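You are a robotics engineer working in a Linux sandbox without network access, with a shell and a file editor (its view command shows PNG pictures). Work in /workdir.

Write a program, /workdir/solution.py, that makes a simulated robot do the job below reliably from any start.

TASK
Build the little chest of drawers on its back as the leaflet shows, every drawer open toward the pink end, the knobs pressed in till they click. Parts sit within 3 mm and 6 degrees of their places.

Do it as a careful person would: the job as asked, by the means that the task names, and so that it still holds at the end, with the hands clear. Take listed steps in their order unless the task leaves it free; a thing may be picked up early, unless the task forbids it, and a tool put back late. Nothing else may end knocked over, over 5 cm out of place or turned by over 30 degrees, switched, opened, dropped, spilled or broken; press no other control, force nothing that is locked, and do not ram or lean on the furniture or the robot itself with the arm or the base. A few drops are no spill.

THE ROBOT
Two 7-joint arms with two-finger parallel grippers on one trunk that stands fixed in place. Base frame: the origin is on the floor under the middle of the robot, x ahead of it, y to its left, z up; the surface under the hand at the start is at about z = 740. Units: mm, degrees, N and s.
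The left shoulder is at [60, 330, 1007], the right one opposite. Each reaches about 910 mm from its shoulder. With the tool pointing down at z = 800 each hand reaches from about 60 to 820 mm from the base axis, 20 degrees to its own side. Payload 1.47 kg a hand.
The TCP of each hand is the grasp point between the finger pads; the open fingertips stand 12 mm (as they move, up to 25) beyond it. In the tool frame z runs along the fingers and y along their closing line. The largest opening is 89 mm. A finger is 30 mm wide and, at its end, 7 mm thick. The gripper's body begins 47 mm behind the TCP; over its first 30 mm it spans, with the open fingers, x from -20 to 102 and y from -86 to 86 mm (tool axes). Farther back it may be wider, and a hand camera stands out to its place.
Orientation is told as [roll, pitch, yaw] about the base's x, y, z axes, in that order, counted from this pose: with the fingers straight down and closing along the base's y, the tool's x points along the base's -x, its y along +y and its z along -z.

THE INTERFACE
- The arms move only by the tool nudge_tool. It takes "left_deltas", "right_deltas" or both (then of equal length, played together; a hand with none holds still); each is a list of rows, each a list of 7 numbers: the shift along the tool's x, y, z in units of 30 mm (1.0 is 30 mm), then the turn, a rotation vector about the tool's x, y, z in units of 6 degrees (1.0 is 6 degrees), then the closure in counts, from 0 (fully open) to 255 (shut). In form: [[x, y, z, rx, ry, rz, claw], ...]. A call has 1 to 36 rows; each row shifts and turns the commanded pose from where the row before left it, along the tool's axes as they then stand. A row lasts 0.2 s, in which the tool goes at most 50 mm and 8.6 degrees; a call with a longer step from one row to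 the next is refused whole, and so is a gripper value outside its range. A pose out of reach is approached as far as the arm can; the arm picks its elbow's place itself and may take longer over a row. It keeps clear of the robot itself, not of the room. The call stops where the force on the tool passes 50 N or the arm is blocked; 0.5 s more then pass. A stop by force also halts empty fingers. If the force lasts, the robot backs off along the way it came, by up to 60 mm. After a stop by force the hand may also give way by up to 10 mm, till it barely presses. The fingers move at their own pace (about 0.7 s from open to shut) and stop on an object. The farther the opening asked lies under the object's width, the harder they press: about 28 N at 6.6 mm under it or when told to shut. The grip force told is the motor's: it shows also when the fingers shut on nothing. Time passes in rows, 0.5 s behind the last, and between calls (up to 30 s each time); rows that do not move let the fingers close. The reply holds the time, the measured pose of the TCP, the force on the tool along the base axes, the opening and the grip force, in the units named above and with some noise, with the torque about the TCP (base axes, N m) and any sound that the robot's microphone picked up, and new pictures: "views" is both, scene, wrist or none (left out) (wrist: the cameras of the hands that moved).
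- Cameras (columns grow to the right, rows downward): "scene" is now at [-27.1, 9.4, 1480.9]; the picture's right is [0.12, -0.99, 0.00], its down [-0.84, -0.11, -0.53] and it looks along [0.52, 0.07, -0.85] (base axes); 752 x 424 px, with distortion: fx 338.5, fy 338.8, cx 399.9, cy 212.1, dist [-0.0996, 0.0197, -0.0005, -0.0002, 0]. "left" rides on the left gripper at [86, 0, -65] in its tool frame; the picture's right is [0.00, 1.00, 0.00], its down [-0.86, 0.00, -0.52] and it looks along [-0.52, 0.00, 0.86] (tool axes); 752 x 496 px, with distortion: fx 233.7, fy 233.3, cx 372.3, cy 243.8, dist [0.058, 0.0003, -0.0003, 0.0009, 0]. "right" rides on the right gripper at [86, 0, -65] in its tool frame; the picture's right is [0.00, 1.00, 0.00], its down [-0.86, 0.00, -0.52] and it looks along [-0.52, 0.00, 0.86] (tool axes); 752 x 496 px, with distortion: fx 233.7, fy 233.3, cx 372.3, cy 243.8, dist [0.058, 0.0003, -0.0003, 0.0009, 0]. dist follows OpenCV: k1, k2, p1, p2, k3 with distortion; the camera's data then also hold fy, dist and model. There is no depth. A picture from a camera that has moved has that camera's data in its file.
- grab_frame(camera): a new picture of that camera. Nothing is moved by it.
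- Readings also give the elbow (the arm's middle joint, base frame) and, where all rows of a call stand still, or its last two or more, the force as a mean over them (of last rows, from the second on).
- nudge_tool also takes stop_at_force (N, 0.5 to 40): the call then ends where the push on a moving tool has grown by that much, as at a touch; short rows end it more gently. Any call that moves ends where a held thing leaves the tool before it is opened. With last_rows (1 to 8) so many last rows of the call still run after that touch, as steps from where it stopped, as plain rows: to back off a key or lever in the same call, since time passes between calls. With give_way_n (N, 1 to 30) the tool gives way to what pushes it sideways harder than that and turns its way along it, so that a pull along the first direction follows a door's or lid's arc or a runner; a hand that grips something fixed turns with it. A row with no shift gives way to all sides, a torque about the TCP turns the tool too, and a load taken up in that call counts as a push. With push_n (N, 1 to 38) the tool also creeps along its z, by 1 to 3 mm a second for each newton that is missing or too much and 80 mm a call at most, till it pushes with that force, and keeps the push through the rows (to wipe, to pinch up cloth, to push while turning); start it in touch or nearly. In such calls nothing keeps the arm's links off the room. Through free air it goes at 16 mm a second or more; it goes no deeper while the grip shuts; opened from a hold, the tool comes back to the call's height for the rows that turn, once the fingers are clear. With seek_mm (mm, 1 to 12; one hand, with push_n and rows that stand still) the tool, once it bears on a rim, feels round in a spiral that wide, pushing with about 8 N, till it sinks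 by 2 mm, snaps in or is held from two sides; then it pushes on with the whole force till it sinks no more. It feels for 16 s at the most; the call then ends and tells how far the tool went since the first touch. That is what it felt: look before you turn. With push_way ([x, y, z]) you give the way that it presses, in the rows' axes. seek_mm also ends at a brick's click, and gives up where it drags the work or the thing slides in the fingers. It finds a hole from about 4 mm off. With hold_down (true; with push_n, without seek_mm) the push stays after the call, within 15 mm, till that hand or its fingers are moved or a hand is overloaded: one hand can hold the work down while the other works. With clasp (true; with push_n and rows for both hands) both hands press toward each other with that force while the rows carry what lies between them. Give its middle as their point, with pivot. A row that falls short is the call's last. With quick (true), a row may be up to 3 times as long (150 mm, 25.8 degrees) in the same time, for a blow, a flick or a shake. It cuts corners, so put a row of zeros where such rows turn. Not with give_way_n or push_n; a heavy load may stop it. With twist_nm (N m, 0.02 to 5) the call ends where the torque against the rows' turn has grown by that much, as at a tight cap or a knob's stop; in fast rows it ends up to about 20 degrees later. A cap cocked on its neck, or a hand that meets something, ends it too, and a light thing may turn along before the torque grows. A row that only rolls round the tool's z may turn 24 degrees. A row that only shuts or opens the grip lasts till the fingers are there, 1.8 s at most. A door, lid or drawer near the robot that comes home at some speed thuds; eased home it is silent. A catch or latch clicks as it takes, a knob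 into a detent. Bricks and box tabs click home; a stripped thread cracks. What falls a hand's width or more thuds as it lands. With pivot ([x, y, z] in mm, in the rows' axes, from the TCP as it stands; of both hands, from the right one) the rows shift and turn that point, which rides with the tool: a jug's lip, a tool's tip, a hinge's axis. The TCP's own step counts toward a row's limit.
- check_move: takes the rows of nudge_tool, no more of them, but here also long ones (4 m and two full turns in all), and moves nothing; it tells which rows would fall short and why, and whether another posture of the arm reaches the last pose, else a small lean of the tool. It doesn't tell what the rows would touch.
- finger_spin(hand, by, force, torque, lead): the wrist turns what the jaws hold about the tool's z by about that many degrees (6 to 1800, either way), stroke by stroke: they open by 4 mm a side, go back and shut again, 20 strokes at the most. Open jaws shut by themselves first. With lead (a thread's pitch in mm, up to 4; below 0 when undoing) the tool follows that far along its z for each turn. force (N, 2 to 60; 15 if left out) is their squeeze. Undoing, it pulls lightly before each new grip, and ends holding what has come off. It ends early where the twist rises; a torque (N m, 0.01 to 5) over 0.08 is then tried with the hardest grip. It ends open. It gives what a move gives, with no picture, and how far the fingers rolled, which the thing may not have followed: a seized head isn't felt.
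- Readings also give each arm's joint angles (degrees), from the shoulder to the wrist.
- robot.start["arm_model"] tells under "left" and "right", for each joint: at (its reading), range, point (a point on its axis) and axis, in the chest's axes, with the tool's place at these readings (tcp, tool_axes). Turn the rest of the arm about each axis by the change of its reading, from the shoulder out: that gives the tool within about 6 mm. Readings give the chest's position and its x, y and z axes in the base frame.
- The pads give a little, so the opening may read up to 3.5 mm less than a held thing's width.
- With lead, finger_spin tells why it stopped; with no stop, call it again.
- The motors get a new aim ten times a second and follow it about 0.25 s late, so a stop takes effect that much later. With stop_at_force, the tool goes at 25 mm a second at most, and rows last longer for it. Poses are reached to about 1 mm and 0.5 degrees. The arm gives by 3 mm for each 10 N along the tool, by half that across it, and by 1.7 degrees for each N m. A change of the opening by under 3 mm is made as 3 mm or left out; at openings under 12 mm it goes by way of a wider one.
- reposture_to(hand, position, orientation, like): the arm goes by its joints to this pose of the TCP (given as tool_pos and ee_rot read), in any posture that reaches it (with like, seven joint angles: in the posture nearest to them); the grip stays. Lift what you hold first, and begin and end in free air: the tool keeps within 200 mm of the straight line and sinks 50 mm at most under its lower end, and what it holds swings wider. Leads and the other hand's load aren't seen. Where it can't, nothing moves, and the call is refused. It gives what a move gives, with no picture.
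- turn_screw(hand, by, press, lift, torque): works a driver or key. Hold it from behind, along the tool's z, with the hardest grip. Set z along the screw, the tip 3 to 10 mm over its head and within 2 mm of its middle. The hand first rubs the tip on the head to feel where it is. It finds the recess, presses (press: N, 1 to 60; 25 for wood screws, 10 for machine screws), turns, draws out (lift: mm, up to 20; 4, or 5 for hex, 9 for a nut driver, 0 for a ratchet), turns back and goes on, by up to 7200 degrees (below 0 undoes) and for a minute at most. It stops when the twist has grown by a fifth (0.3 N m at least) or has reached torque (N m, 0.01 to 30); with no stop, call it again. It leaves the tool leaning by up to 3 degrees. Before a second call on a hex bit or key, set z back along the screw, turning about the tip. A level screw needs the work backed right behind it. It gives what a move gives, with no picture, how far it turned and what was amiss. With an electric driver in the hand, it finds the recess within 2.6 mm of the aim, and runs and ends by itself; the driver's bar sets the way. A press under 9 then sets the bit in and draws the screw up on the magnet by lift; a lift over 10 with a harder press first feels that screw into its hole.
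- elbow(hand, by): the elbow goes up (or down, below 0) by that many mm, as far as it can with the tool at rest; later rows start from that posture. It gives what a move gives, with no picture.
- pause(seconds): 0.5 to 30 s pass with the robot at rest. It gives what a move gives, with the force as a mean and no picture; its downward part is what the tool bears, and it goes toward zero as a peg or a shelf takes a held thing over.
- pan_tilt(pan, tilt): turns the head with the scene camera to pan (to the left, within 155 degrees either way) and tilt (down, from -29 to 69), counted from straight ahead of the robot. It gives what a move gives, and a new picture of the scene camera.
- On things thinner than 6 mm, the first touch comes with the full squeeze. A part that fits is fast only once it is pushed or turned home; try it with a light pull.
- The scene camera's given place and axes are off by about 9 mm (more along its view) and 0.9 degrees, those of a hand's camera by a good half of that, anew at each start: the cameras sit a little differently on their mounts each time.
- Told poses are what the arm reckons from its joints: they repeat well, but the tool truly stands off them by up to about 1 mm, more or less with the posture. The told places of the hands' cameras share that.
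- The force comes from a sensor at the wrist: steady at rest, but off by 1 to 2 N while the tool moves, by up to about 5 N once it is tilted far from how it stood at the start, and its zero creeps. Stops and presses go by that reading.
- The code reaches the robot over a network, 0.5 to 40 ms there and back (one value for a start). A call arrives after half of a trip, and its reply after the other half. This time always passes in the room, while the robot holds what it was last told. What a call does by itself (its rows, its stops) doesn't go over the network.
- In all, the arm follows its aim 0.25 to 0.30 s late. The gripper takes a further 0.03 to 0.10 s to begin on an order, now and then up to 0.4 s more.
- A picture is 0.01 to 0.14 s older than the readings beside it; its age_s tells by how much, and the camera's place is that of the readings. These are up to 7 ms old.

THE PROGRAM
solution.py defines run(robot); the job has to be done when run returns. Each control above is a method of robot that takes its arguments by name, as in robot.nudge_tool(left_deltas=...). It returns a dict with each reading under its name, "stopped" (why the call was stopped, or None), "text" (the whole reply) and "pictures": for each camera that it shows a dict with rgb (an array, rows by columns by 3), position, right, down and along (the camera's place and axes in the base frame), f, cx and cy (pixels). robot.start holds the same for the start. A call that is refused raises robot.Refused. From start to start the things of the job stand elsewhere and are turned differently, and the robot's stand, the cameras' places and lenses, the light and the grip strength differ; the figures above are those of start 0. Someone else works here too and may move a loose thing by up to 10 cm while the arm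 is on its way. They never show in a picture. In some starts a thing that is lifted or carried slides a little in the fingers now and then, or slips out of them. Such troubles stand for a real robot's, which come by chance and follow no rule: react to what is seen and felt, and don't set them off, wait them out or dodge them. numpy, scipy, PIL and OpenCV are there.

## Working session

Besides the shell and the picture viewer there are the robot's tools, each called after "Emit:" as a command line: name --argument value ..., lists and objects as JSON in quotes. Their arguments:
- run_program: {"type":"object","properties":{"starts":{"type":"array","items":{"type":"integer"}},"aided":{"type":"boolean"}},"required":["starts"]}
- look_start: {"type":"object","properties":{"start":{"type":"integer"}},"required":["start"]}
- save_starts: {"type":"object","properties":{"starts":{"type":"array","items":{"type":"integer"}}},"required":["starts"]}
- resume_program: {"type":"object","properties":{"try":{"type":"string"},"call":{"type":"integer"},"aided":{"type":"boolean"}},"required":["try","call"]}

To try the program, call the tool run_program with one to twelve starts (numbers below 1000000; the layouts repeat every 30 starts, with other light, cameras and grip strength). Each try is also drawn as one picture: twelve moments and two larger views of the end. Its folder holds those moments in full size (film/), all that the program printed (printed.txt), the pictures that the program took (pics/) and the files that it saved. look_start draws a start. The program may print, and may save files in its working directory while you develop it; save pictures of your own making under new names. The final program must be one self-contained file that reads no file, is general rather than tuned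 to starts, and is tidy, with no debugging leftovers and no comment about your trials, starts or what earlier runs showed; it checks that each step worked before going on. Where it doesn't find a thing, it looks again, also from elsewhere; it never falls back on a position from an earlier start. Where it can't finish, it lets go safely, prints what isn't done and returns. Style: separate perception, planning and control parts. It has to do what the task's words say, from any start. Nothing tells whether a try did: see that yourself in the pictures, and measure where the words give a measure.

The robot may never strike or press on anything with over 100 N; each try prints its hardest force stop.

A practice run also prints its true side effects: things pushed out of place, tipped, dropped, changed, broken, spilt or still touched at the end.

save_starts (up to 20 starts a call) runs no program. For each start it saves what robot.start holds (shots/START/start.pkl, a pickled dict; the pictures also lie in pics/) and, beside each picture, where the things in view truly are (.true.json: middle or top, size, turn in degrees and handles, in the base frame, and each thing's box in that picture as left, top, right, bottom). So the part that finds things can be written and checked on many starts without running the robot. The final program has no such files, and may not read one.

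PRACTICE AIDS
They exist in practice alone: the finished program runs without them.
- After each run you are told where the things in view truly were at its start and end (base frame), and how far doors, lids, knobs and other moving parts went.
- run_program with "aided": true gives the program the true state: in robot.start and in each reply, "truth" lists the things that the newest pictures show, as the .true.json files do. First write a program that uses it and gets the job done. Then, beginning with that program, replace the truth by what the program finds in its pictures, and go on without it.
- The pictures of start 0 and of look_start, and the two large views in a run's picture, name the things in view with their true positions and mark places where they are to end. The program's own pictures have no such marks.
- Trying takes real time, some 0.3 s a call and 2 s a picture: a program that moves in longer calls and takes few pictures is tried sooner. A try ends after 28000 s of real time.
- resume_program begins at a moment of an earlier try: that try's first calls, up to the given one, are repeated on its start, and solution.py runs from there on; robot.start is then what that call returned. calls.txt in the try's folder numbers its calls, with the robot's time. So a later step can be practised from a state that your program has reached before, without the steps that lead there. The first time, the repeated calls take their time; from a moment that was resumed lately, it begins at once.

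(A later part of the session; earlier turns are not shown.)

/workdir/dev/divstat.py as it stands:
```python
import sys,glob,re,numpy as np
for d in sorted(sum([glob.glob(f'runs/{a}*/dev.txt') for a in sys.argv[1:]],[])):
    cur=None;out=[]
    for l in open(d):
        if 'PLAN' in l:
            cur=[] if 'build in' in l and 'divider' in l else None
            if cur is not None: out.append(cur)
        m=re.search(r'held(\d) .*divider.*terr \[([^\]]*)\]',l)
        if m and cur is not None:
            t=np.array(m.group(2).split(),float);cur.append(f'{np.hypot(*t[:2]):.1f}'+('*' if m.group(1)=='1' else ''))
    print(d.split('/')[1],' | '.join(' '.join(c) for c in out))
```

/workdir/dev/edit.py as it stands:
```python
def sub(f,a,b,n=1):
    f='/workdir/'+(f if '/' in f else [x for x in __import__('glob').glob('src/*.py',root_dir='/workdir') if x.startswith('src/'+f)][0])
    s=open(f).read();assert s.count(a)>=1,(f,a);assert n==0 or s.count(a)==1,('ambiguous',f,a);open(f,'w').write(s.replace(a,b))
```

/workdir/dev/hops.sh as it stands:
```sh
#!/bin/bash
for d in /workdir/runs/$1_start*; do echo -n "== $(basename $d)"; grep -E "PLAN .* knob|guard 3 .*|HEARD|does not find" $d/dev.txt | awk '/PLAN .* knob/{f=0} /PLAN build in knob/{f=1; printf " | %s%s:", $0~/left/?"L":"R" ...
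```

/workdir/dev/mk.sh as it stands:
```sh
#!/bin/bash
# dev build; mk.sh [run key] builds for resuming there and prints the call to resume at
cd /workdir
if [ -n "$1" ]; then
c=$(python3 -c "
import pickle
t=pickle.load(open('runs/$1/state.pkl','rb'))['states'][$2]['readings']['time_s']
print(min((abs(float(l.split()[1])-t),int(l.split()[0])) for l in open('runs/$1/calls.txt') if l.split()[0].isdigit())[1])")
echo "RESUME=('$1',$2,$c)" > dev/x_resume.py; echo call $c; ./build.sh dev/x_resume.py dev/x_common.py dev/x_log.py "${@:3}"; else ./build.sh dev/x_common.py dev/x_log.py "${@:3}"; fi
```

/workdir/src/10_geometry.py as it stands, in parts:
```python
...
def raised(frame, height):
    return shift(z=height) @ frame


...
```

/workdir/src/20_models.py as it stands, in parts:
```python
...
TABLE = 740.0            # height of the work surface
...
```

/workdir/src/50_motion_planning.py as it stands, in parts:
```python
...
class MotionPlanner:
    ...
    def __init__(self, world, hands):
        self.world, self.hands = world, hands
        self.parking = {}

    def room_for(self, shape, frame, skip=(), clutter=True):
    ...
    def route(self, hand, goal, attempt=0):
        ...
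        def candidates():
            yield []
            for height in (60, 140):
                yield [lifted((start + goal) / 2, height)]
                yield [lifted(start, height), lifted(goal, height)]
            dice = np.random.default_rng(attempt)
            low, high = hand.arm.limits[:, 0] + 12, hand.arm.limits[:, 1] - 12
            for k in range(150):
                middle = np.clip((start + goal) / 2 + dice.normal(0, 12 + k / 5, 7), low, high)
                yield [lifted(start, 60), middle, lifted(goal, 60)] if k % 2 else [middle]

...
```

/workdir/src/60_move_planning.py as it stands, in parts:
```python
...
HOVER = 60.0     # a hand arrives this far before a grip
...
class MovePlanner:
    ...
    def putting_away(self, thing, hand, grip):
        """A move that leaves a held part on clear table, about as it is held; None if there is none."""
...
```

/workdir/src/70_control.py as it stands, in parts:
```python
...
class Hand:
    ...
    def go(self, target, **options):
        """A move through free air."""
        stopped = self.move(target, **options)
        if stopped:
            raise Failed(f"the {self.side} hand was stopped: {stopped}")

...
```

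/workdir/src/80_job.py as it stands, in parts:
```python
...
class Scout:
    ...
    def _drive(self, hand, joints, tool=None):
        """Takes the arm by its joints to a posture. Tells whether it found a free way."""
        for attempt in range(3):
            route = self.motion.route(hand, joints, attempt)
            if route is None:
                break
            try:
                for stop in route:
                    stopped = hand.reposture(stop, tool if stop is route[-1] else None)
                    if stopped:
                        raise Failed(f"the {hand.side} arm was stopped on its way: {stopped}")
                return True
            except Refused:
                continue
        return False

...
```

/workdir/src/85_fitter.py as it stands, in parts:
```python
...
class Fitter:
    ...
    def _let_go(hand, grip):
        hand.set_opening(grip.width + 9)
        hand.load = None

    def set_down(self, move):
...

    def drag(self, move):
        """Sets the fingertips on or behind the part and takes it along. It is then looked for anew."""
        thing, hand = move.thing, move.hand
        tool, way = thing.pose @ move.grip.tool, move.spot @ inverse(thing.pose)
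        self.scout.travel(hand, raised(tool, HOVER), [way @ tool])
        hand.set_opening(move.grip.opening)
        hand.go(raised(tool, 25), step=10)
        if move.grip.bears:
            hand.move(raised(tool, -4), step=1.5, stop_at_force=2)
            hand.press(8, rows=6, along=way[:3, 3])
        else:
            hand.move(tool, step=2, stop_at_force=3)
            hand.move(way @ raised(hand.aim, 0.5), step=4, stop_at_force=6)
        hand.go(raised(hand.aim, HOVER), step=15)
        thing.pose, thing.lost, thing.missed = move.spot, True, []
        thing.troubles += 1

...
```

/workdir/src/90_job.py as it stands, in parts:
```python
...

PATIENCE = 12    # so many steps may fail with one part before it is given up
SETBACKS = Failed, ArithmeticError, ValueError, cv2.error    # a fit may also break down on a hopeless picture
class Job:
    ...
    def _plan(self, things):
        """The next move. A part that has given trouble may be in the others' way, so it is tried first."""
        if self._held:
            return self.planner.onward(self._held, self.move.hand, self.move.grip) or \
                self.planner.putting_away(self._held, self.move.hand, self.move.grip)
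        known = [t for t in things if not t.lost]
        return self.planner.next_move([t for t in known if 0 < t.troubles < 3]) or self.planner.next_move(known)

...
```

View /workdir/v/a.png

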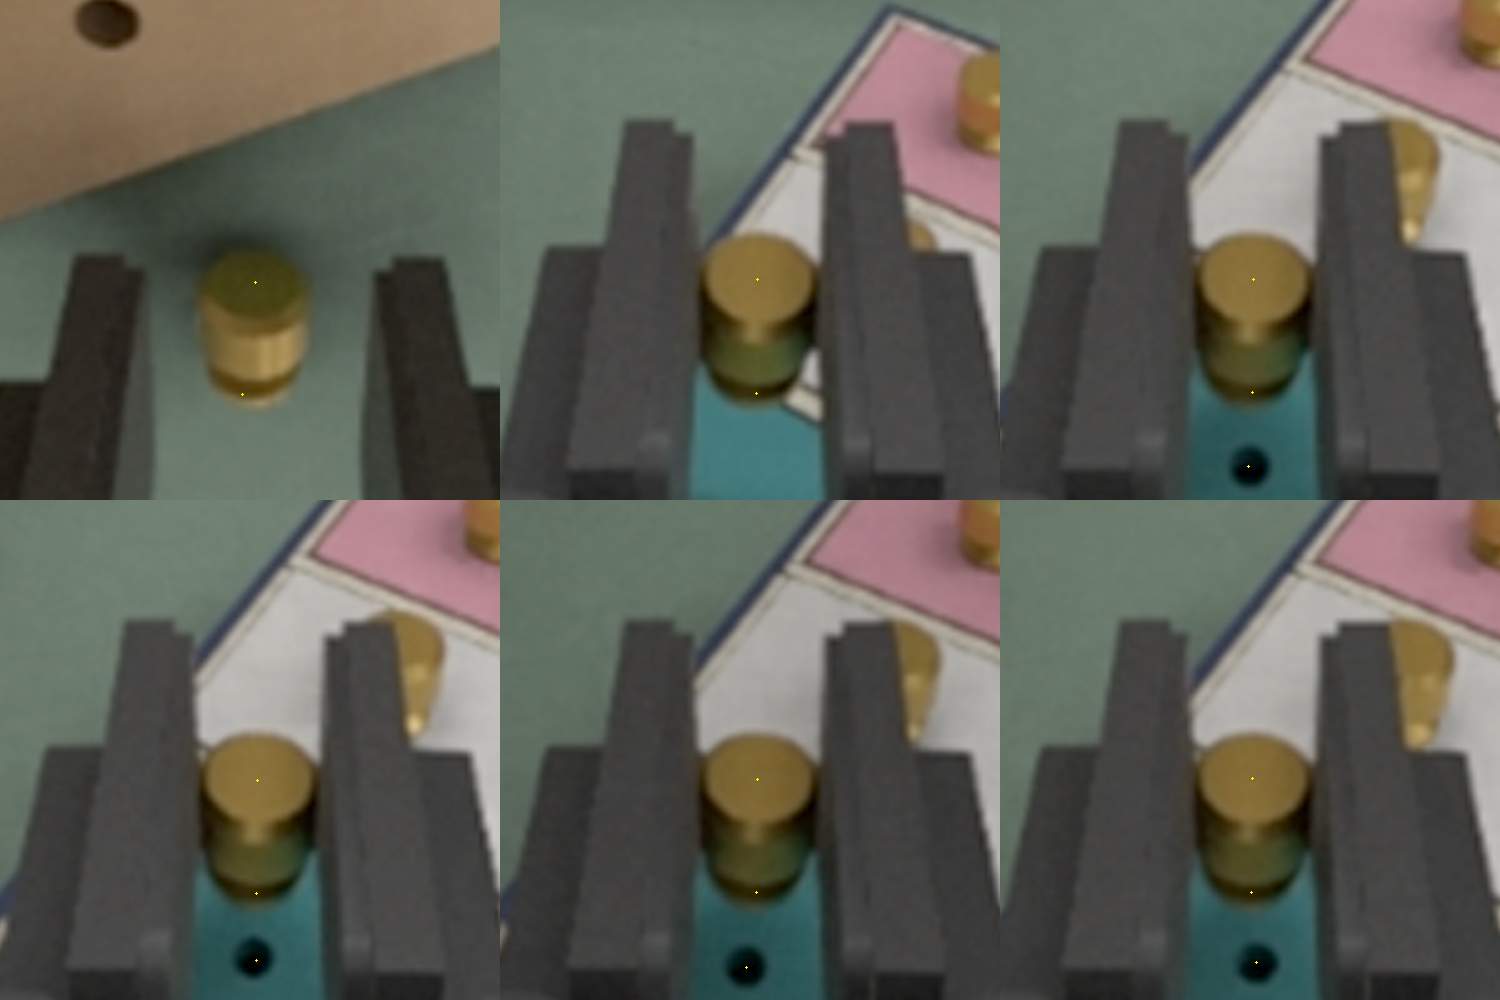

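```bash
cd /workdir && dev/hops.sh 041; dev/hops.sh 042; sed -n 552,556p runs/042_start23/calls.txt | cut -c1-300; grep -n "terr" dev/x_log.py dev/x_common.py | head
```

```text
== 041_start13 | L391: 4.7 1.1 SNAP | R419: 1.0 SNAP | R444: 6.0 1.7 SNAP | L474: 4.8 1.3 SNAP | R524: 5.9 1.7 SNAP | R578: | R580: 1.2 SNAP
== 041_start14 | L390: 2.0 SNAP | L416: 2.3 SNAP | R443: 2.4 SNAP | L494: 2.1 SNAP | R542: 2.5 SNAP | R636: 6.6 3.6 SNAP
== 041_start15 | R382: 4.1 2.6 SNAP | R407: 5.3 2.4 SNAP | L457: 2.8 SNAP | R500: 1.2 SNAP | L547: 1.7 SNAP | R593: 5.9 2.5 SNAP
== 041_start16 | L362: 1.5 SNAP | R387: 2.2 SNAP | R413: 3.0 SNAP | R459: 6.3 2.7 SNAP | L507: 1.9 SNAP | L552: 1.2 SNAP
== 041_start17 | R362: 2.4 SNAP | L384: 0.9 SNAP | R408: 5.6 2.5 SNAP | R439: 0.9 SNAP | L487: 1.6 SNAP | L531: 4.4 2.0 SNAP
== 041_start18 | R469: 6.3 3.0 SNAP | R494: 2.1 SNAP | L518: 7.2 7.8 7.9 2.7 SNAP | L556: 2.1 SNAP | R582: 3.0 SNAP | L631: 7.9 2.7 SNAP
== 042_start20 | R528: 2.8 SNAP | L549: 7.0 7.3 2.9 SNAP | R582: 1.4 SNAP | L609: 6.6 3.7 10.3 8.5 6.3 8.0 2.7 SNAP | L660: 7.2 3.1 SNAP | L714: 2.2 SNAP
== 042_start21
== 042_start22 | R387: 2.6 SNAP | L410: 2.2 SNAP | L455: 2.1 SNAP | R502: 6.2 6.6 6.6 8.2 7.3 7.3 2.1 SNAP | R570: 5.8 3.7 10.2 8.2 7.4 7.6 2.1 SNAP | R638: 6.5 2.8 SNAP
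== 042_start23 | R402: 2.1 SNAP | L424: 2.5 SNAP | L449: 2.5 SNAP | R473: 6.2 2.1 SNAP | L503: 2.3 SNAP | R531: 6.5 6.7 7.7 7.5 6.9 6.9 7.1 6.9 7.5 6.6 7.4 7.0 6.7 7.5 6.7 6.9 7.6 5.9 | R635: 1.4 SNAP
== 042_start24 | R419: 2.9 SNAP | R441: 1.7 SNAP | L484: 1.5 SNAP | L530: 2.5 SNAP | R577: 1.8 SNAP
== 042_start25 | R340: 1.7 SNAP | R363: 1.6 SNAP | L387: 2.4 SNAP | R413: 1.7 SNAP | L459: | L473: 3.1 SNAP | L511: 1.7 SNAP
== 042_start26 | R468: 3.9 10.5 7.3 3.4 SNAP | R503: 3.2 SNAP | R526: 6.8 6.9 3.5 SNAP | R557: 2.1 SNAP | L603: 2.0 SNAP | L646: 2.5 SNAP
552 974.0 s nudge_tool
553 975.5 s nudge_tool
554 977.8 s nudge_tool
555 978.9 s nudge_tool
556 979.6 s nudge_tool
dev/x_log.py:22:def terr(thing,F=None):
dev/x_log.py:28:    return 'terr %s %.1f'%(m-t.middle,wrap(yaw_of(F)-yaw_of(t.pose),360 if thing.kind=='drawer' else 180) if thing.kind!='knob' else gap(F,t.pose)[1])
dev/x_log.py:44:wrapm(Tracker,'follow',lambda s,r,b,t,p:(snap('follow'),f'follow {t} {r} m{_state["merit"]:.2f} d{gap(b,t.pose)[0]:.1f}/{gap(b,t.pose)[1]:.1f} {terr(t)} {_state.pop("uneven","")}')[1],lambda s,t,p:t.pose.copy())
dev/x_log.py:45:wrapm(Tracker,'seek',lambda s,r,b,t,*a:(snap('seek'),f'seek {t} {r} {t.middle} up{t.pose[2,:3]} {terr(t)}')[1])
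dev/x_log.py:46:wrapm(Tracker,'held_pose',lambda s,r,b,t,p,o:(snap('held'),f'held{len(p)} {t} d{vec(shift(z=-15)@inverse(p[0].tool)@r@inverse(b)@p[0].tool@shift(z=15))} {terr(t,r)}')[1],lambda s,t,p,o:t.pose.copy())
dev/x_log.py:57:wrapm(Tracker,'seek_anyhow',lambda s,r,b,t,p,n,re:(snap('anyhow'),f'anyhow {t} {r} {t.middle} up{t.pose[2,:3]} {terr(t)} P{[x.index for x in p]} near{n.round()} {_state.pop("free",0)}')[1])
```

```bash
cd /workdir && python3 - <<'E'
exec(open('/workdir/dev/edit.py').read())
sub('50','''        self.parking = {}
''','''        self.parking, self._dice = {}, np.random.default_rng(0)
''')
sub('50','''            dice = np.random.default_rng(attempt)
''','')
sub('50','+ dice.normal(0, 12','+ self._dice.normal(0, 12')
sub('80','''            if route is None:
                break
''','''            if route is None:
                continue
''')
sub('90','PATIENCE = 12    # so many steps may fail with one part before it is given up','PATIENCE = 20    # so many failed steps and detours may be spent on one part before it is given up')
sub('90','''        if self._held:
            move = self.planner.putting_away(self._held, self.move.hand, self.move.grip)
            if move:
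                self.fitter.set_down(move)
''','''        move = self._held and self.planner.putting_away(self._held, self.move.hand, self.move.grip)
        if move:
            with contextlib.suppress(*SETBACKS):
                self.fitter.set_down(move)
        if self._held:
            self.fitter.leave_below(self.move)
''')
sub('85','''    def drag(self, move):
''','''    def leave_below(self, move):
        """Lowers the held part until something bears it, and lets go of it there."""
        hand = move.hand
        hand.move(raised(hand.aim, TABLE - hand.aim[2, 3]), step=3, stop_at_force=3)
        self._let_go(hand, move.grip)
        hand.go(raised(hand.aim, 2 * HOVER), step=10)

    def drag(self, move):
''')
E
cat src/00_head.py; cat src/30_pictures.py | sed -n 1,94p
```

```text
"""Builds the six-drawer chest on its back, as its leaflet shows.

Lengths are in mm and angles in degrees. Poses are 4 x 4 matrices in the robot's base frame.
The file has five parts: geometry, the models of the parts and the robot, perception, planning,
and control, which ends with the job itself.
"""
import functools
import itertools
import math
import re

import cv2
import numpy as np
from scipy import ndimage, stats
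from scipy.spatial.transform import Rotation


# ======================================================================================
# Perception: pictures, and fitting the edges of a model to them
# ======================================================================================


def sample(image, pixels):
    """The image's values at fractional pixels."""
    flat = np.ascontiguousarray(pixels, np.float32).reshape(-1, 2)
    padded = np.zeros((-(-len(flat) // 1024) * 1024 or 1024, 2), np.float32)
    padded[:len(flat)] = flat
    values = cv2.remap(image, padded.reshape(-1, 1024, 2), None, cv2.INTER_LINEAR, borderMode=cv2.BORDER_REPLICATE)
    return values.reshape(len(padded), -1)[:len(flat)].reshape(pixels.shape[:-1] + image.shape[2:])


# Each paint is a line of hues (log red/green, log blue/green, counted from the table's), with a tolerance
# and the least brightness (log, counted from the table's).
PAINTS = {
    "table": ((0.0, 0.0), (0.0, 0.01), 0.06, -1.6),
    "pink": ((0.5, 0.2), (0.8, 0.27), 0.09, -2.0),
    "white": ((0.17, 0.11), (0.26, 0.11), 0.05, -0.8),
    "teal": ((-0.3, 0.13), (-1.2, 0.22), 0.1, -2.2),
    "blue": ((0.05, 0.35), (-0.2, 0.9), 0.12, -2.2),
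    "board": ((0.23, 0.0), (0.32, -0.07), 0.055, -1.4),
    "gold": ((0.34, -0.26), (0.52, -0.8), 0.08, -1.4),
    "wood": ((0.40, -0.11), (0.56, -0.42), 0.08, -2.0),
    "brass": ((0.22, -0.45), (0.62, -1.9), 0.19, -2.2),
    "mirroring brass": ((-0.25, -0.62), (0.85, -0.58), 0.17, -2.2),
    "glinting brass": ((0.21, -0.08), (0.33, -0.45), 0.08, 0.3),
}


class Camera:
    """What has been learnt about a camera: how it truly sits on its mount, and the table's colour in its pictures."""

    def __init__(self):
        self.correction = np.eye(4)
        self.table_colour = np.log([100.0, 120.0, 101.0])

    def balance(self, logs):
        """Takes the table's colour from a picture that shows enough of it."""
        logs = logs[::4, ::4].reshape(-1, 3)
        hues = logs[:, ::2] - logs[:, 1:2]
        green = (np.abs(hues.sum(1) + 0.36) < 0.15) & (np.abs(hues[:, 0] - hues[:, 1]) < 0.45) & (logs[:, 1] > 3.7)
        if green.mean() > 0.08:
            hue = np.median(hues[green], 0)
            green &= np.linalg.norm(hues - hue, axis=1) < 0.07
            self.table_colour = np.median(logs[green, 1]) + np.insert(np.median(hues[green], 0), 1, 0)


class Picture:
    """A picture with its camera's pose; `tool` and `screens` are the hand and what it hides."""

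    def __init__(self, data, camera, tool=None, screens=None):
        self.rgb = np.asarray(data["rgb"])
        self.camera, self.tool, self.screens = camera, tool, screens or Boxes()
        self.told = rigid(pose(data["position"], np.array([data["right"], data["down"], data["along"]]).T))
        self.focal = np.array([data["f"], data.get("fy", data["f"])], float)
        self.centre = np.array([data["cx"], data["cy"]], float)
        self.dist = np.array(data.get("dist", np.zeros(5)), float)
        self.smooth = cv2.GaussianBlur(self.rgb.astype(np.float32), (0, 0), 0.6)
        logs = np.log(self.smooth + 2)
        camera.balance(logs)
        logs -= camera.table_colour.astype(np.float32)
        self.hues, self.brightness = logs[..., ::2] - logs[..., 1:2], logs.max(2)
        self._tensors, self._robot = {}, None

    @property
    def frame(self):
        return self.told @ self.camera.correction

    @property
    def eye(self):
        return self.frame[:3, 3]

    def project(self, points, frame=None):
        frame = self.frame if frame is None else frame
        local = (np.asarray(points, float) - frame[:3, 3]) @ frame[:3, :3]
        depth = np.maximum(local[..., 2], 1e-3)
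        x, y = np.clip(local[..., 0] / depth, -2.5, 2.5), np.clip(local[..., 1] / depth, -2.5, 2.5)
        k1, k2, p1, p2, k3 = self.dist
        r2 = x * x + y * y
        radial = 1 + r2 * (k1 + r2 * (k2 + r2 * k3))
        bent = np.stack([x * radial + 2 * p1 * x * y + p2 * (r2 + 2 * x * x),
                         y * radial + p1 * (r2 + 2 * y * y) + 2 * p2 * x * y], -1)
        return bent * self.focal + self.centre

    def rays(self, pixels):
        matrix = np.array([[self.focal[0], 0, self.centre[0]], [0, self.focal[1], self.centre[1]], [0, 0, 1]])
        criteria = (cv2.TERM_CRITERIA_COUNT, 25, 0)
        flat = cv2.undistortPointsIter(np.asarray(pixels, float).reshape(-1, 1, 2), matrix, self.dist, None, None,
                                       criteria).reshape(-1, 2)
        return unit(np.c_[flat, np.ones(len(flat))] @ self.frame[:3, :3].T)
```

```bash
cd /workdir && sed -i 's/^import functools/import contextlib\nimport functools/' src/00_head.py && dev/mk.sh && python3 -c "import ast;ast.parse(open('solution.py').read())"
```

```text
3000 solution.py
```

Emit:
run_program --starts '[27,28,29,0,1,2,6,20]' --aided true

```text
start 27: the program ran to its end; ended at 1085 s after 618 calls; force stops 0; side effects: none; picture: runs/045_start27/film.png
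truly, at the start (base frame, mm): gold chest back middle [442.0, 102.0, 748.0], turned -91.0 degrees; blue chest sleeve middle [318.0, 256.0, 770.0], turned -90.0 degrees; two-slot divider middle [489.0, 300.0, 776.0], turned -90.0 degrees; one-slot divider middle [526.0, 300.0, 776.0], turned -90.0 degrees; one-slot divider middle [562.0, 300.0, 776.0], turned -90.0 degrees; pink little drawer middle [323.0, 26.0, 770.0], turned -92.0 degrees; pink little drawer middle [415.0, -64.0, 770.0], turned -44.0 degrees; white little drawer middle [321.0, -101.0, 770.0], turned -61.0 degrees; white little drawer middle [419.0, -140.0, 770.0], turned 163.0 degrees; teal little drawer middle [348.0, -257.0, 770.0], turned -111.0 degrees; teal little drawer middle [420.0, -211.0, 770.0], turned -88.0 degrees; drawer knob middle [644.0, -242.0, 747.0], turned 53.0 degrees; drawer knob middle [573.0, 71.0, 747.0], turned 31.0 degrees; drawer knob middle [512.0, -269.0, 747.0], turned -154.0 degrees; drawer knob middle [512.0, -158.0, 747.0], turned 116.0 degrees; drawer knob middle [469.0, -249.0, 747.0], turned 57.0 degrees
truly, at the end (base frame, mm): gold chest back middle [445.0, 104.0, 748.0], turned -91.0 degrees; blue chest sleeve middle [446.0, 104.0, 773.0], turned -91.0 degrees; two-slot divider middle [446.0, 104.0, 773.0], turned -1.0 degrees; one-slot divider middle [425.0, 104.0, 773.0], turned -91.0 degrees; one-slot divider middle [467.0, 104.0, 773.0], turned -91.0 degrees; pink little drawer middle [489.0, 73.0, 773.0], turned 89.0 degrees; pink little drawer middle [489.0, 133.0, 773.0], turned 89.0 degrees; white little drawer middle [447.0, 134.0, 773.0], turned 89.0 degrees; white little drawer middle [446.0, 73.0, 773.0], turned 89.0 degrees; teal little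 drawer middle [404.0, 134.0, 773.0], turned 89.0 degrees; teal little drawer middle [403.0, 75.0, 773.0], turned 90.0 degrees; drawer knob middle [403.0, 75.0, 808.0], turned -7.0 degrees; drawer knob middle [489.0, 133.0, 808.0], turned -90.0 degrees; drawer knob middle [447.0, 134.0, 808.0], turned 133.0 degrees; drawer knob middle [489.0, 73.0, 808.0], turned -166.0 degrees; drawer knob middle [404.0, 134.0, 808.0], turned 179.0 degrees
The chest is built.

start 28: the program ran to its end; ended at 1200 s after 690 calls; force stops 0; side effects: none; picture: runs/045_start28/film.png
truly, at the start (base frame, mm): gold chest back middle [519.0, 102.0, 748.0], turned -91.0 degrees; blue chest sleeve middle [380.0, 327.0, 770.0], turned 163.0 degrees; two-slot divider middle [539.0, 300.0, 776.0], turned -90.0 degrees; one-slot divider middle [576.0, 300.0, 776.0], turned -90.0 degrees; one-slot divider middle [612.0, 300.0, 776.0], turned -90.0 degrees; pink little drawer middle [360.0, -35.0, 770.0], turned -52.0 degrees; pink little drawer middle [475.0, -45.0, 770.0], turned 45.0 degrees; white little drawer middle [401.0, -181.0, 770.0], turned -107.0 degrees; white little drawer middle [480.0, -143.0, 770.0], turned -92.0 degrees; teal little drawer middle [311.0, -168.0, 770.0], turned 164.0 degrees; teal little drawer middle [534.0, -269.0, 770.0], turned -3.0 degrees; drawer knob middle [637.0, -76.0, 747.0], turned 56.0 degrees; drawer knob middle [585.0, 206.0, 747.0], turned -174.0 degrees; drawer knob middle [492.0, 223.0, 747.0], turned -5.0 degrees; drawer knob middle [394.0, 109.0, 747.0], turned -1.0 degrees; drawer knob middle [368.0, -251.0, 747.0], turned -24.0 degrees
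truly, at the end (base frame, mm): gold chest back middle [522.0, 104.0, 748.0], turned -92.0 degrees; blue chest sleeve middle [523.0, 103.0, 773.0], turned 88.0 degrees; two-slot divider middle [523.0, 103.0, 773.0], turned -2.0 degrees; one-slot divider middle [501.0, 104.0, 773.0], turned -92.0 degrees; one-slot divider middle [544.0, 103.0, 773.0], turned -92.0 degrees; pink little drawer middle [565.0, 73.0, 773.0], turned 88.0 degrees; pink little drawer middle [567.0, 130.0, 773.0], turned 88.0 degrees; white little drawer middle [524.0, 134.0, 773.0], turned 88.0 degrees; white little drawer middle [522.0, 73.0, 773.0], turned 88.0 degrees; teal little drawer middle [481.0, 135.0, 773.0], turned 88.0 degrees; teal little drawer middle [478.0, 76.0, 773.0], turned 88.0 degrees; drawer knob middle [565.0, 73.0, 808.0], turned -87.0 degrees; drawer knob middle [481.0, 135.0, 808.0], turned 169.0 degrees; drawer knob middle [522.0, 73.0, 808.0], turned -125.0 degrees; drawer knob middle [478.0, 76.0, 808.0], turned 133.0 degrees; drawer knob middle [524.0, 134.0, 808.0], turned 150.0 degrees
The chest is built.

start 29: the program did not end by itself; ended at 47 s after 27 calls; force stops 0; side effects: none; picture: runs/045_start29/film.png
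truly, at the start (base frame, mm): gold chest back middle [692.0, 191.0, 748.0], turned 2.0 degrees; blue chest sleeve middle [488.0, 244.0, 770.0], turned -161.0 degrees; two-slot divider middle [639.0, 400.0, 776.0], turned -90.0 degrees; one-slot divider middle [676.0, 400.0, 776.0], turned -90.0 degrees; one-slot divider middle [712.0, 400.0, 776.0], turned -90.0 degrees; pink little drawer middle [455.0, 76.0, 770.0], turned 94.0 degrees; pink little drawer middle [535.0, 46.0, 770.0], turned -98.0 degrees; white little drawer middle [425.0, -20.0, 770.0], turned 34.0 degrees; white little drawer middle [566.0, -34.0, 770.0], turned 14.0 degrees; teal little drawer middle [470.0, -165.0, 770.0], turned 30.0 degrees; teal little drawer middle [557.0, -158.0, 770.0], turned -78.0 degrees; drawer knob middle [630.0, -12.0, 747.0], turned 120.0 degrees; drawer knob middle [596.0, 217.0, 747.0], turned 86.0 degrees; drawer knob middle [634.0, 28.0, 747.0], turned -156.0 degrees; drawer knob middle [716.0, -205.0, 747.0], turned -169.0 degrees; drawer knob middle [606.0, -84.0, 747.0], turned 2.0 degrees
truly, at the end (base frame, mm): gold chest back middle [692.0, 191.0, 748.0], turned 2.0 degrees; blue chest sleeve middle [488.0, 244.0, 770.0], turned -161.0 degrees; two-slot divider middle [639.0, 400.0, 776.0], turned -90.0 degrees; one-slot divider middle [676.0, 400.0, 776.0], turned -90.0 degrees; one-slot divider middle [712.0, 400.0, 776.0], turned -90.0 degrees; pink little drawer middle [455.0, 76.0, 770.0], turned 94.0 degrees; pink little drawer middle [535.0, 46.0, 770.0], turned -98.0 degrees; white little drawer middle [425.0, -20.0, 770.0], turned 34.0 degrees; white little drawer middle [566.0, -34.0, 770.0], turned 14.0 degrees; teal little drawer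 middle [470.0, -165.0, 770.0], turned 30.0 degrees; teal little drawer middle [557.0, -158.0, 770.0], turned -78.0 degrees; drawer knob middle [630.0, -12.0, 747.0], turned 120.0 degrees; drawer knob middle [596.0, 217.0, 747.0], turned 86.0 degrees; drawer knob middle [634.0, 28.0, 747.0], turned -156.0 degrees; drawer knob middle [716.0, -205.0, 747.0], turned -169.0 degrees; drawer knob middle [606.0, -84.0, 747.0], turned 2.0 degrees

start 0: the program ran to its end; ended at 995 s after 559 calls; force stops 0; side effects: none; picture: runs/045_start0/film.png
truly, at the start (base frame, mm): gold chest back middle [485.0, 115.0, 748.0], turned 147.0 degrees; blue chest sleeve middle [322.0, 336.0, 770.0], turned -142.0 degrees; two-slot divider middle [489.0, 300.0, 776.0], turned -90.0 degrees; one-slot divider middle [526.0, 300.0, 776.0], turned -90.0 degrees; one-slot divider middle [562.0, 300.0, 776.0], turned -90.0 degrees; pink little drawer middle [292.0, -9.0, 770.0], turned -82.0 degrees; pink little drawer middle [409.0, -35.0, 770.0], turned -97.0 degrees; white little drawer middle [340.0, -88.0, 770.0], turned -92.0 degrees; white little drawer middle [432.0, -114.0, 770.0], turned -87.0 degrees; teal little drawer middle [345.0, -237.0, 770.0], turned 164.0 degrees; teal little drawer middle [415.0, -198.0, 770.0], turned -96.0 degrees; drawer knob middle [450.0, -252.0, 747.0], turned 172.0 degrees; drawer knob middle [580.0, -211.0, 747.0], turned 40.0 degrees; drawer knob middle [498.0, -49.0, 747.0], turned -121.0 degrees; drawer knob middle [595.0, -277.0, 747.0], turned 161.0 degrees; drawer knob middle [481.0, -97.0, 747.0], turned 3.0 degrees
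truly, at the end (base frame, mm): gold chest back middle [488.0, 116.0, 748.0], turned 146.0 degrees; blue chest sleeve middle [488.0, 116.0, 773.0], turned -33.0 degrees; two-slot divider middle [488.0, 116.0, 773.0], turned -123.0 degrees; one-slot divider middle [500.0, 134.0, 773.0], turned -33.0 degrees; one-slot divider middle [476.0, 99.0, 773.0], turned -33.0 degrees; pink little drawer middle [487.0, 169.0, 773.0], turned 147.0 degrees; pink little drawer middle [536.0, 137.0, 773.0], turned 147.0 degrees; white little drawer middle [514.0, 100.0, 773.0], turned 147.0 degrees; white little drawer middle [464.0, 133.0, 773.0], turned 147.0 degrees; teal little drawer middle [441.0, 97.0, 773.0], turned 147.0 degrees; teal little drawer middle [489.0, 64.0, 773.0], turned 147.0 degrees; drawer knob middle [487.0, 169.0, 808.0], turned 147.0 degrees; drawer knob middle [441.0, 97.0, 808.0], turned 121.0 degrees; drawer knob middle [489.0, 64.0, 808.0], turned -141.0 degrees; drawer knob middle [536.0, 137.0, 808.0], turned 146.0 degrees; drawer knob middle [514.0, 100.0, 808.0], turned -81.0 degrees
The chest is built.

start 1: the program ran to its end; ended at 950 s after 554 calls; force stops 0; side effects: none; picture: runs/045_start1/film.png
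truly, at the start (base frame, mm): gold chest back middle [430.0, 156.0, 748.0], turned -86.0 degrees; blue chest sleeve middle [401.0, 349.0, 770.0], turned 172.0 degrees; two-slot divider middle [539.0, 300.0, 776.0], turned -90.0 degrees; one-slot divider middle [576.0, 300.0, 776.0], turned -90.0 degrees; one-slot divider middle [612.0, 300.0, 776.0], turned -90.0 degrees; pink little drawer middle [315.0, 1.0, 770.0], turned -156.0 degrees; pink little drawer middle [421.0, 21.0, 770.0], turned -106.0 degrees; white little drawer middle [344.0, -109.0, 770.0], turned -88.0 degrees; white little drawer middle [434.0, -92.0, 770.0], turned 135.0 degrees; teal little drawer middle [318.0, -200.0, 770.0], turned 155.0 degrees; teal little drawer middle [522.0, -158.0, 770.0], turned -90.0 degrees; drawer knob middle [561.0, -85.0, 747.0], turned 39.0 degrees; drawer knob middle [502.0, -215.0, 747.0], turned -73.0 degrees; drawer knob middle [638.0, 33.0, 747.0], turned -69.0 degrees; drawer knob middle [649.0, -244.0, 747.0], turned -175.0 degrees; drawer knob middle [635.0, 119.0, 747.0], turned 162.0 degrees
truly, at the end (base frame, mm): gold chest back middle [433.0, 157.0, 748.0], turned -86.0 degrees; blue chest sleeve middle [434.0, 157.0, 773.0], turned -86.0 degrees; two-slot divider middle [434.0, 157.0, 773.0], turned 4.0 degrees; one-slot divider middle [412.0, 156.0, 773.0], turned -86.0 degrees; one-slot divider middle [455.0, 159.0, 773.0], turned -86.0 degrees; pink little drawer middle [479.0, 129.0, 773.0], turned 94.0 degrees; pink little drawer middle [475.0, 190.0, 773.0], turned 94.0 degrees; white little drawer middle [436.0, 128.0, 773.0], turned 93.0 degrees; white little drawer middle [433.0, 187.0, 773.0], turned 94.0 degrees; teal little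 drawer middle [388.0, 184.0, 773.0], turned 94.0 degrees; teal little drawer middle [393.0, 125.0, 773.0], turned 94.0 degrees; drawer knob middle [479.0, 129.0, 808.0], turned -87.0 degrees; drawer knob middle [388.0, 184.0, 808.0], turned -162.0 degrees; drawer knob middle [433.0, 187.0, 808.0], turned -86.0 degrees; drawer knob middle [475.0, 190.0, 808.0], turned -56.0 degrees; drawer knob middle [436.0, 128.0, 808.0], turned -105.0 degrees
The chest is built.

start 2: the program ran to its end; ended at 1003 s after 581 calls; force stops 0; side effects: none; picture: runs/045_start2/film.png
truly, at the start (base frame, mm): gold chest back middle [548.0, 158.0, 748.0], turned 17.0 degrees; blue chest sleeve middle [506.0, 391.0, 770.0], turned -142.0 degrees; two-slot divider middle [639.0, 350.0, 776.0], turned -90.0 degrees; one-slot divider middle [676.0, 350.0, 776.0], turned -90.0 degrees; one-slot divider middle [712.0, 350.0, 776.0], turned -90.0 degrees; pink little drawer middle [411.0, 109.0, 770.0], turned -63.0 degrees; pink little drawer middle [567.0, 11.0, 770.0], turned 57.0 degrees; white little drawer middle [412.0, -2.0, 770.0], turned -179.0 degrees; white little drawer middle [524.0, -84.0, 770.0], turned 49.0 degrees; teal little drawer middle [476.0, -208.0, 770.0], turned 96.0 degrees; teal little drawer middle [576.0, -165.0, 770.0], turned -73.0 degrees; drawer knob middle [613.0, -76.0, 747.0], turned 45.0 degrees; drawer knob middle [765.0, -149.0, 747.0], turned -47.0 degrees; drawer knob middle [725.0, -63.0, 747.0], turned 20.0 degrees; drawer knob middle [795.0, -195.0, 747.0], turned 70.0 degrees; drawer knob middle [715.0, -216.0, 747.0], turned -120.0 degrees
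truly, at the end (base frame, mm): gold chest back middle [550.0, 160.0, 748.0], turned 17.0 degrees; blue chest sleeve middle [550.0, 160.0, 773.0], turned 17.0 degrees; two-slot divider middle [549.0, 160.0, 773.0], turned 107.0 degrees; one-slot divider middle [543.0, 180.0, 773.0], turned 17.0 degrees; one-slot divider middle [556.0, 139.0, 773.0], turned -163.0 degrees; pink little drawer middle [592.0, 127.0, 773.0], turned 17.0 degrees; pink little drawer middle [533.0, 110.0, 773.0], turned 17.0 degrees; white little drawer middle [578.0, 169.0, 773.0], turned 18.0 degrees; white little drawer middle [521.0, 151.0, 773.0], turned 17.0 degrees; teal little drawer middle [565.0, 210.0, 773.0], turned 18.0 degrees; teal little drawer middle [509.0, 192.0, 773.0], turned 17.0 degrees; drawer knob middle [592.0, 127.0, 808.0], turned -104.0 degrees; drawer knob middle [521.0, 151.0, 808.0], turned -59.0 degrees; drawer knob middle [565.0, 210.0, 808.0], turned 67.0 degrees; drawer knob middle [578.0, 169.0, 808.0], turned 88.0 degrees; drawer knob middle [509.0, 192.0, 808.0], turned 167.0 degrees
The chest is built.

start 6: the program ran to its end; ended at 1039 s after 597 calls; force stops 0; side effects: none; picture: runs/045_start6/film.png
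truly, at the start (base frame, mm): gold chest back middle [495.0, 86.0, 748.0], turned -96.0 degrees; blue chest sleeve middle [378.0, 324.0, 770.0], turned 84.0 degrees; two-slot divider middle [539.0, 300.0, 776.0], turned -90.0 degrees; one-slot divider middle [576.0, 300.0, 776.0], turned -90.0 degrees; one-slot divider middle [612.0, 300.0, 776.0], turned -90.0 degrees; pink little drawer middle [309.0, 19.0, 770.0], turned -95.0 degrees; pink little drawer middle [456.0, -36.0, 770.0], turned -70.0 degrees; white little drawer middle [327.0, -85.0, 770.0], turned -17.0 degrees; white little drawer middle [459.0, -129.0, 770.0], turned 28.0 degrees; teal little drawer middle [350.0, -190.0, 770.0], turned 159.0 degrees; teal little drawer middle [492.0, -218.0, 770.0], turned -96.0 degrees; drawer knob middle [634.0, 169.0, 747.0], turned 82.0 degrees; drawer knob middle [613.0, 34.0, 747.0], turned 9.0 degrees; drawer knob middle [480.0, 197.0, 747.0], turned 120.0 degrees; drawer knob middle [544.0, -177.0, 747.0], turned 62.0 degrees; drawer knob middle [655.0, -204.0, 747.0], turned -153.0 degrees
truly, at the end (base frame, mm): gold chest back middle [497.0, 86.0, 748.0], turned -96.0 degrees; blue chest sleeve middle [497.0, 85.0, 773.0], turned 84.0 degrees; two-slot divider middle [497.0, 85.0, 773.0], turned -7.0 degrees; one-slot divider middle [519.0, 82.0, 773.0], turned 84.0 degrees; one-slot divider middle [476.0, 87.0, 773.0], turned 84.0 degrees; pink little drawer middle [544.0, 109.0, 773.0], turned 83.0 degrees; pink little drawer middle [537.0, 50.0, 773.0], turned 84.0 degrees; white little drawer middle [501.0, 115.0, 773.0], turned 84.0 degrees; white little drawer middle [493.0, 55.0, 773.0], turned 84.0 degrees; teal little drawer middle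 [452.0, 61.0, 773.0], turned 84.0 degrees; teal little drawer middle [457.0, 119.0, 773.0], turned 84.0 degrees; drawer knob middle [537.0, 50.0, 808.0], turned -110.0 degrees; drawer knob middle [544.0, 109.0, 808.0], turned -96.0 degrees; drawer knob middle [457.0, 119.0, 808.0], turned 128.0 degrees; drawer knob middle [501.0, 115.0, 808.0], turned 142.0 degrees; drawer knob middle [452.0, 61.0, 808.0], turned 131.0 degrees
The chest is built.

start 20: the program ran to its end; ended at 947 s after 598 calls; force stops 0; side effects: none; picture: runs/045_start20/film.png
truly, at the start (base frame, mm): gold chest back middle [420.0, 208.0, 748.0], turned -107.0 degrees; blue chest sleeve middle [345.0, 409.0, 770.0], turned 84.0 degrees; two-slot divider middle [489.0, 400.0, 776.0], turned -90.0 degrees; one-slot divider middle [526.0, 400.0, 776.0], turned -90.0 degrees; one-slot divider middle [562.0, 400.0, 776.0], turned -90.0 degrees; pink little drawer middle [287.0, 68.0, 770.0], turned -129.0 degrees; pink little drawer middle [481.0, 63.0, 770.0], turned -26.0 degrees; white little drawer middle [319.0, -15.0, 770.0], turned -110.0 degrees; white little drawer middle [403.0, 1.0, 770.0], turned -105.0 degrees; teal little drawer middle [286.0, -117.0, 770.0], turned -110.0 degrees; teal little drawer middle [467.0, -100.0, 770.0], turned -90.0 degrees; drawer knob middle [364.0, -98.0, 747.0], turned 152.0 degrees; drawer knob middle [514.0, -92.0, 747.0], turned 70.0 degrees; drawer knob middle [564.0, 309.0, 747.0], turned 116.0 degrees; drawer knob middle [564.0, 199.0, 747.0], turned 17.0 degrees; drawer knob middle [433.0, -159.0, 747.0], turned -9.0 degrees
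truly, at the end (base frame, mm): gold chest back middle [421.0, 210.0, 748.0], turned -107.0 degrees; blue chest sleeve middle [420.0, 211.0, 773.0], turned 73.0 degrees; two-slot divider middle [420.0, 210.0, 773.0], turned -17.0 degrees; one-slot divider middle [399.0, 217.0, 773.0], turned -107.0 degrees; one-slot divider middle [441.0, 204.0, 773.0], turned 73.0 degrees; pink little drawer middle [470.0, 226.0, 773.0], turned 73.0 degrees; pink little drawer middle [453.0, 169.0, 773.0], turned 73.0 degrees; white little drawer middle [429.0, 240.0, 773.0], turned 73.0 degrees; white little drawer middle [413.0, 182.0, 773.0], turned 73.0 degrees; teal little drawer middle [388.0, 251.0, 773.0], turned 73.0 degrees; teal little drawer middle [370.0, 195.0, 773.0], turned 74.0 degrees; drawer knob middle [364.0, -98.0, 747.0], turned 152.0 degrees; drawer knob middle [514.0, -92.0, 747.0], turned 70.0 degrees; drawer knob middle [470.0, 226.0, 808.0], turned -78.0 degrees; drawer knob middle [564.0, 199.0, 747.0], turned 17.0 degrees; drawer knob middle [433.0, -159.0, 747.0], turned -9.0 degrees
Not built in: knob, knob, knob, knob, knob
```

```bash
cd /workdir && ls runs | tail -12 && cat runs/045_start29/printed.txt | tail -40
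```

```text
042_start25
042_start26
043_start21
044_start24
045_start0
045_start1
045_start2
045_start20
045_start27
045_start28
045_start29
045_start6
```

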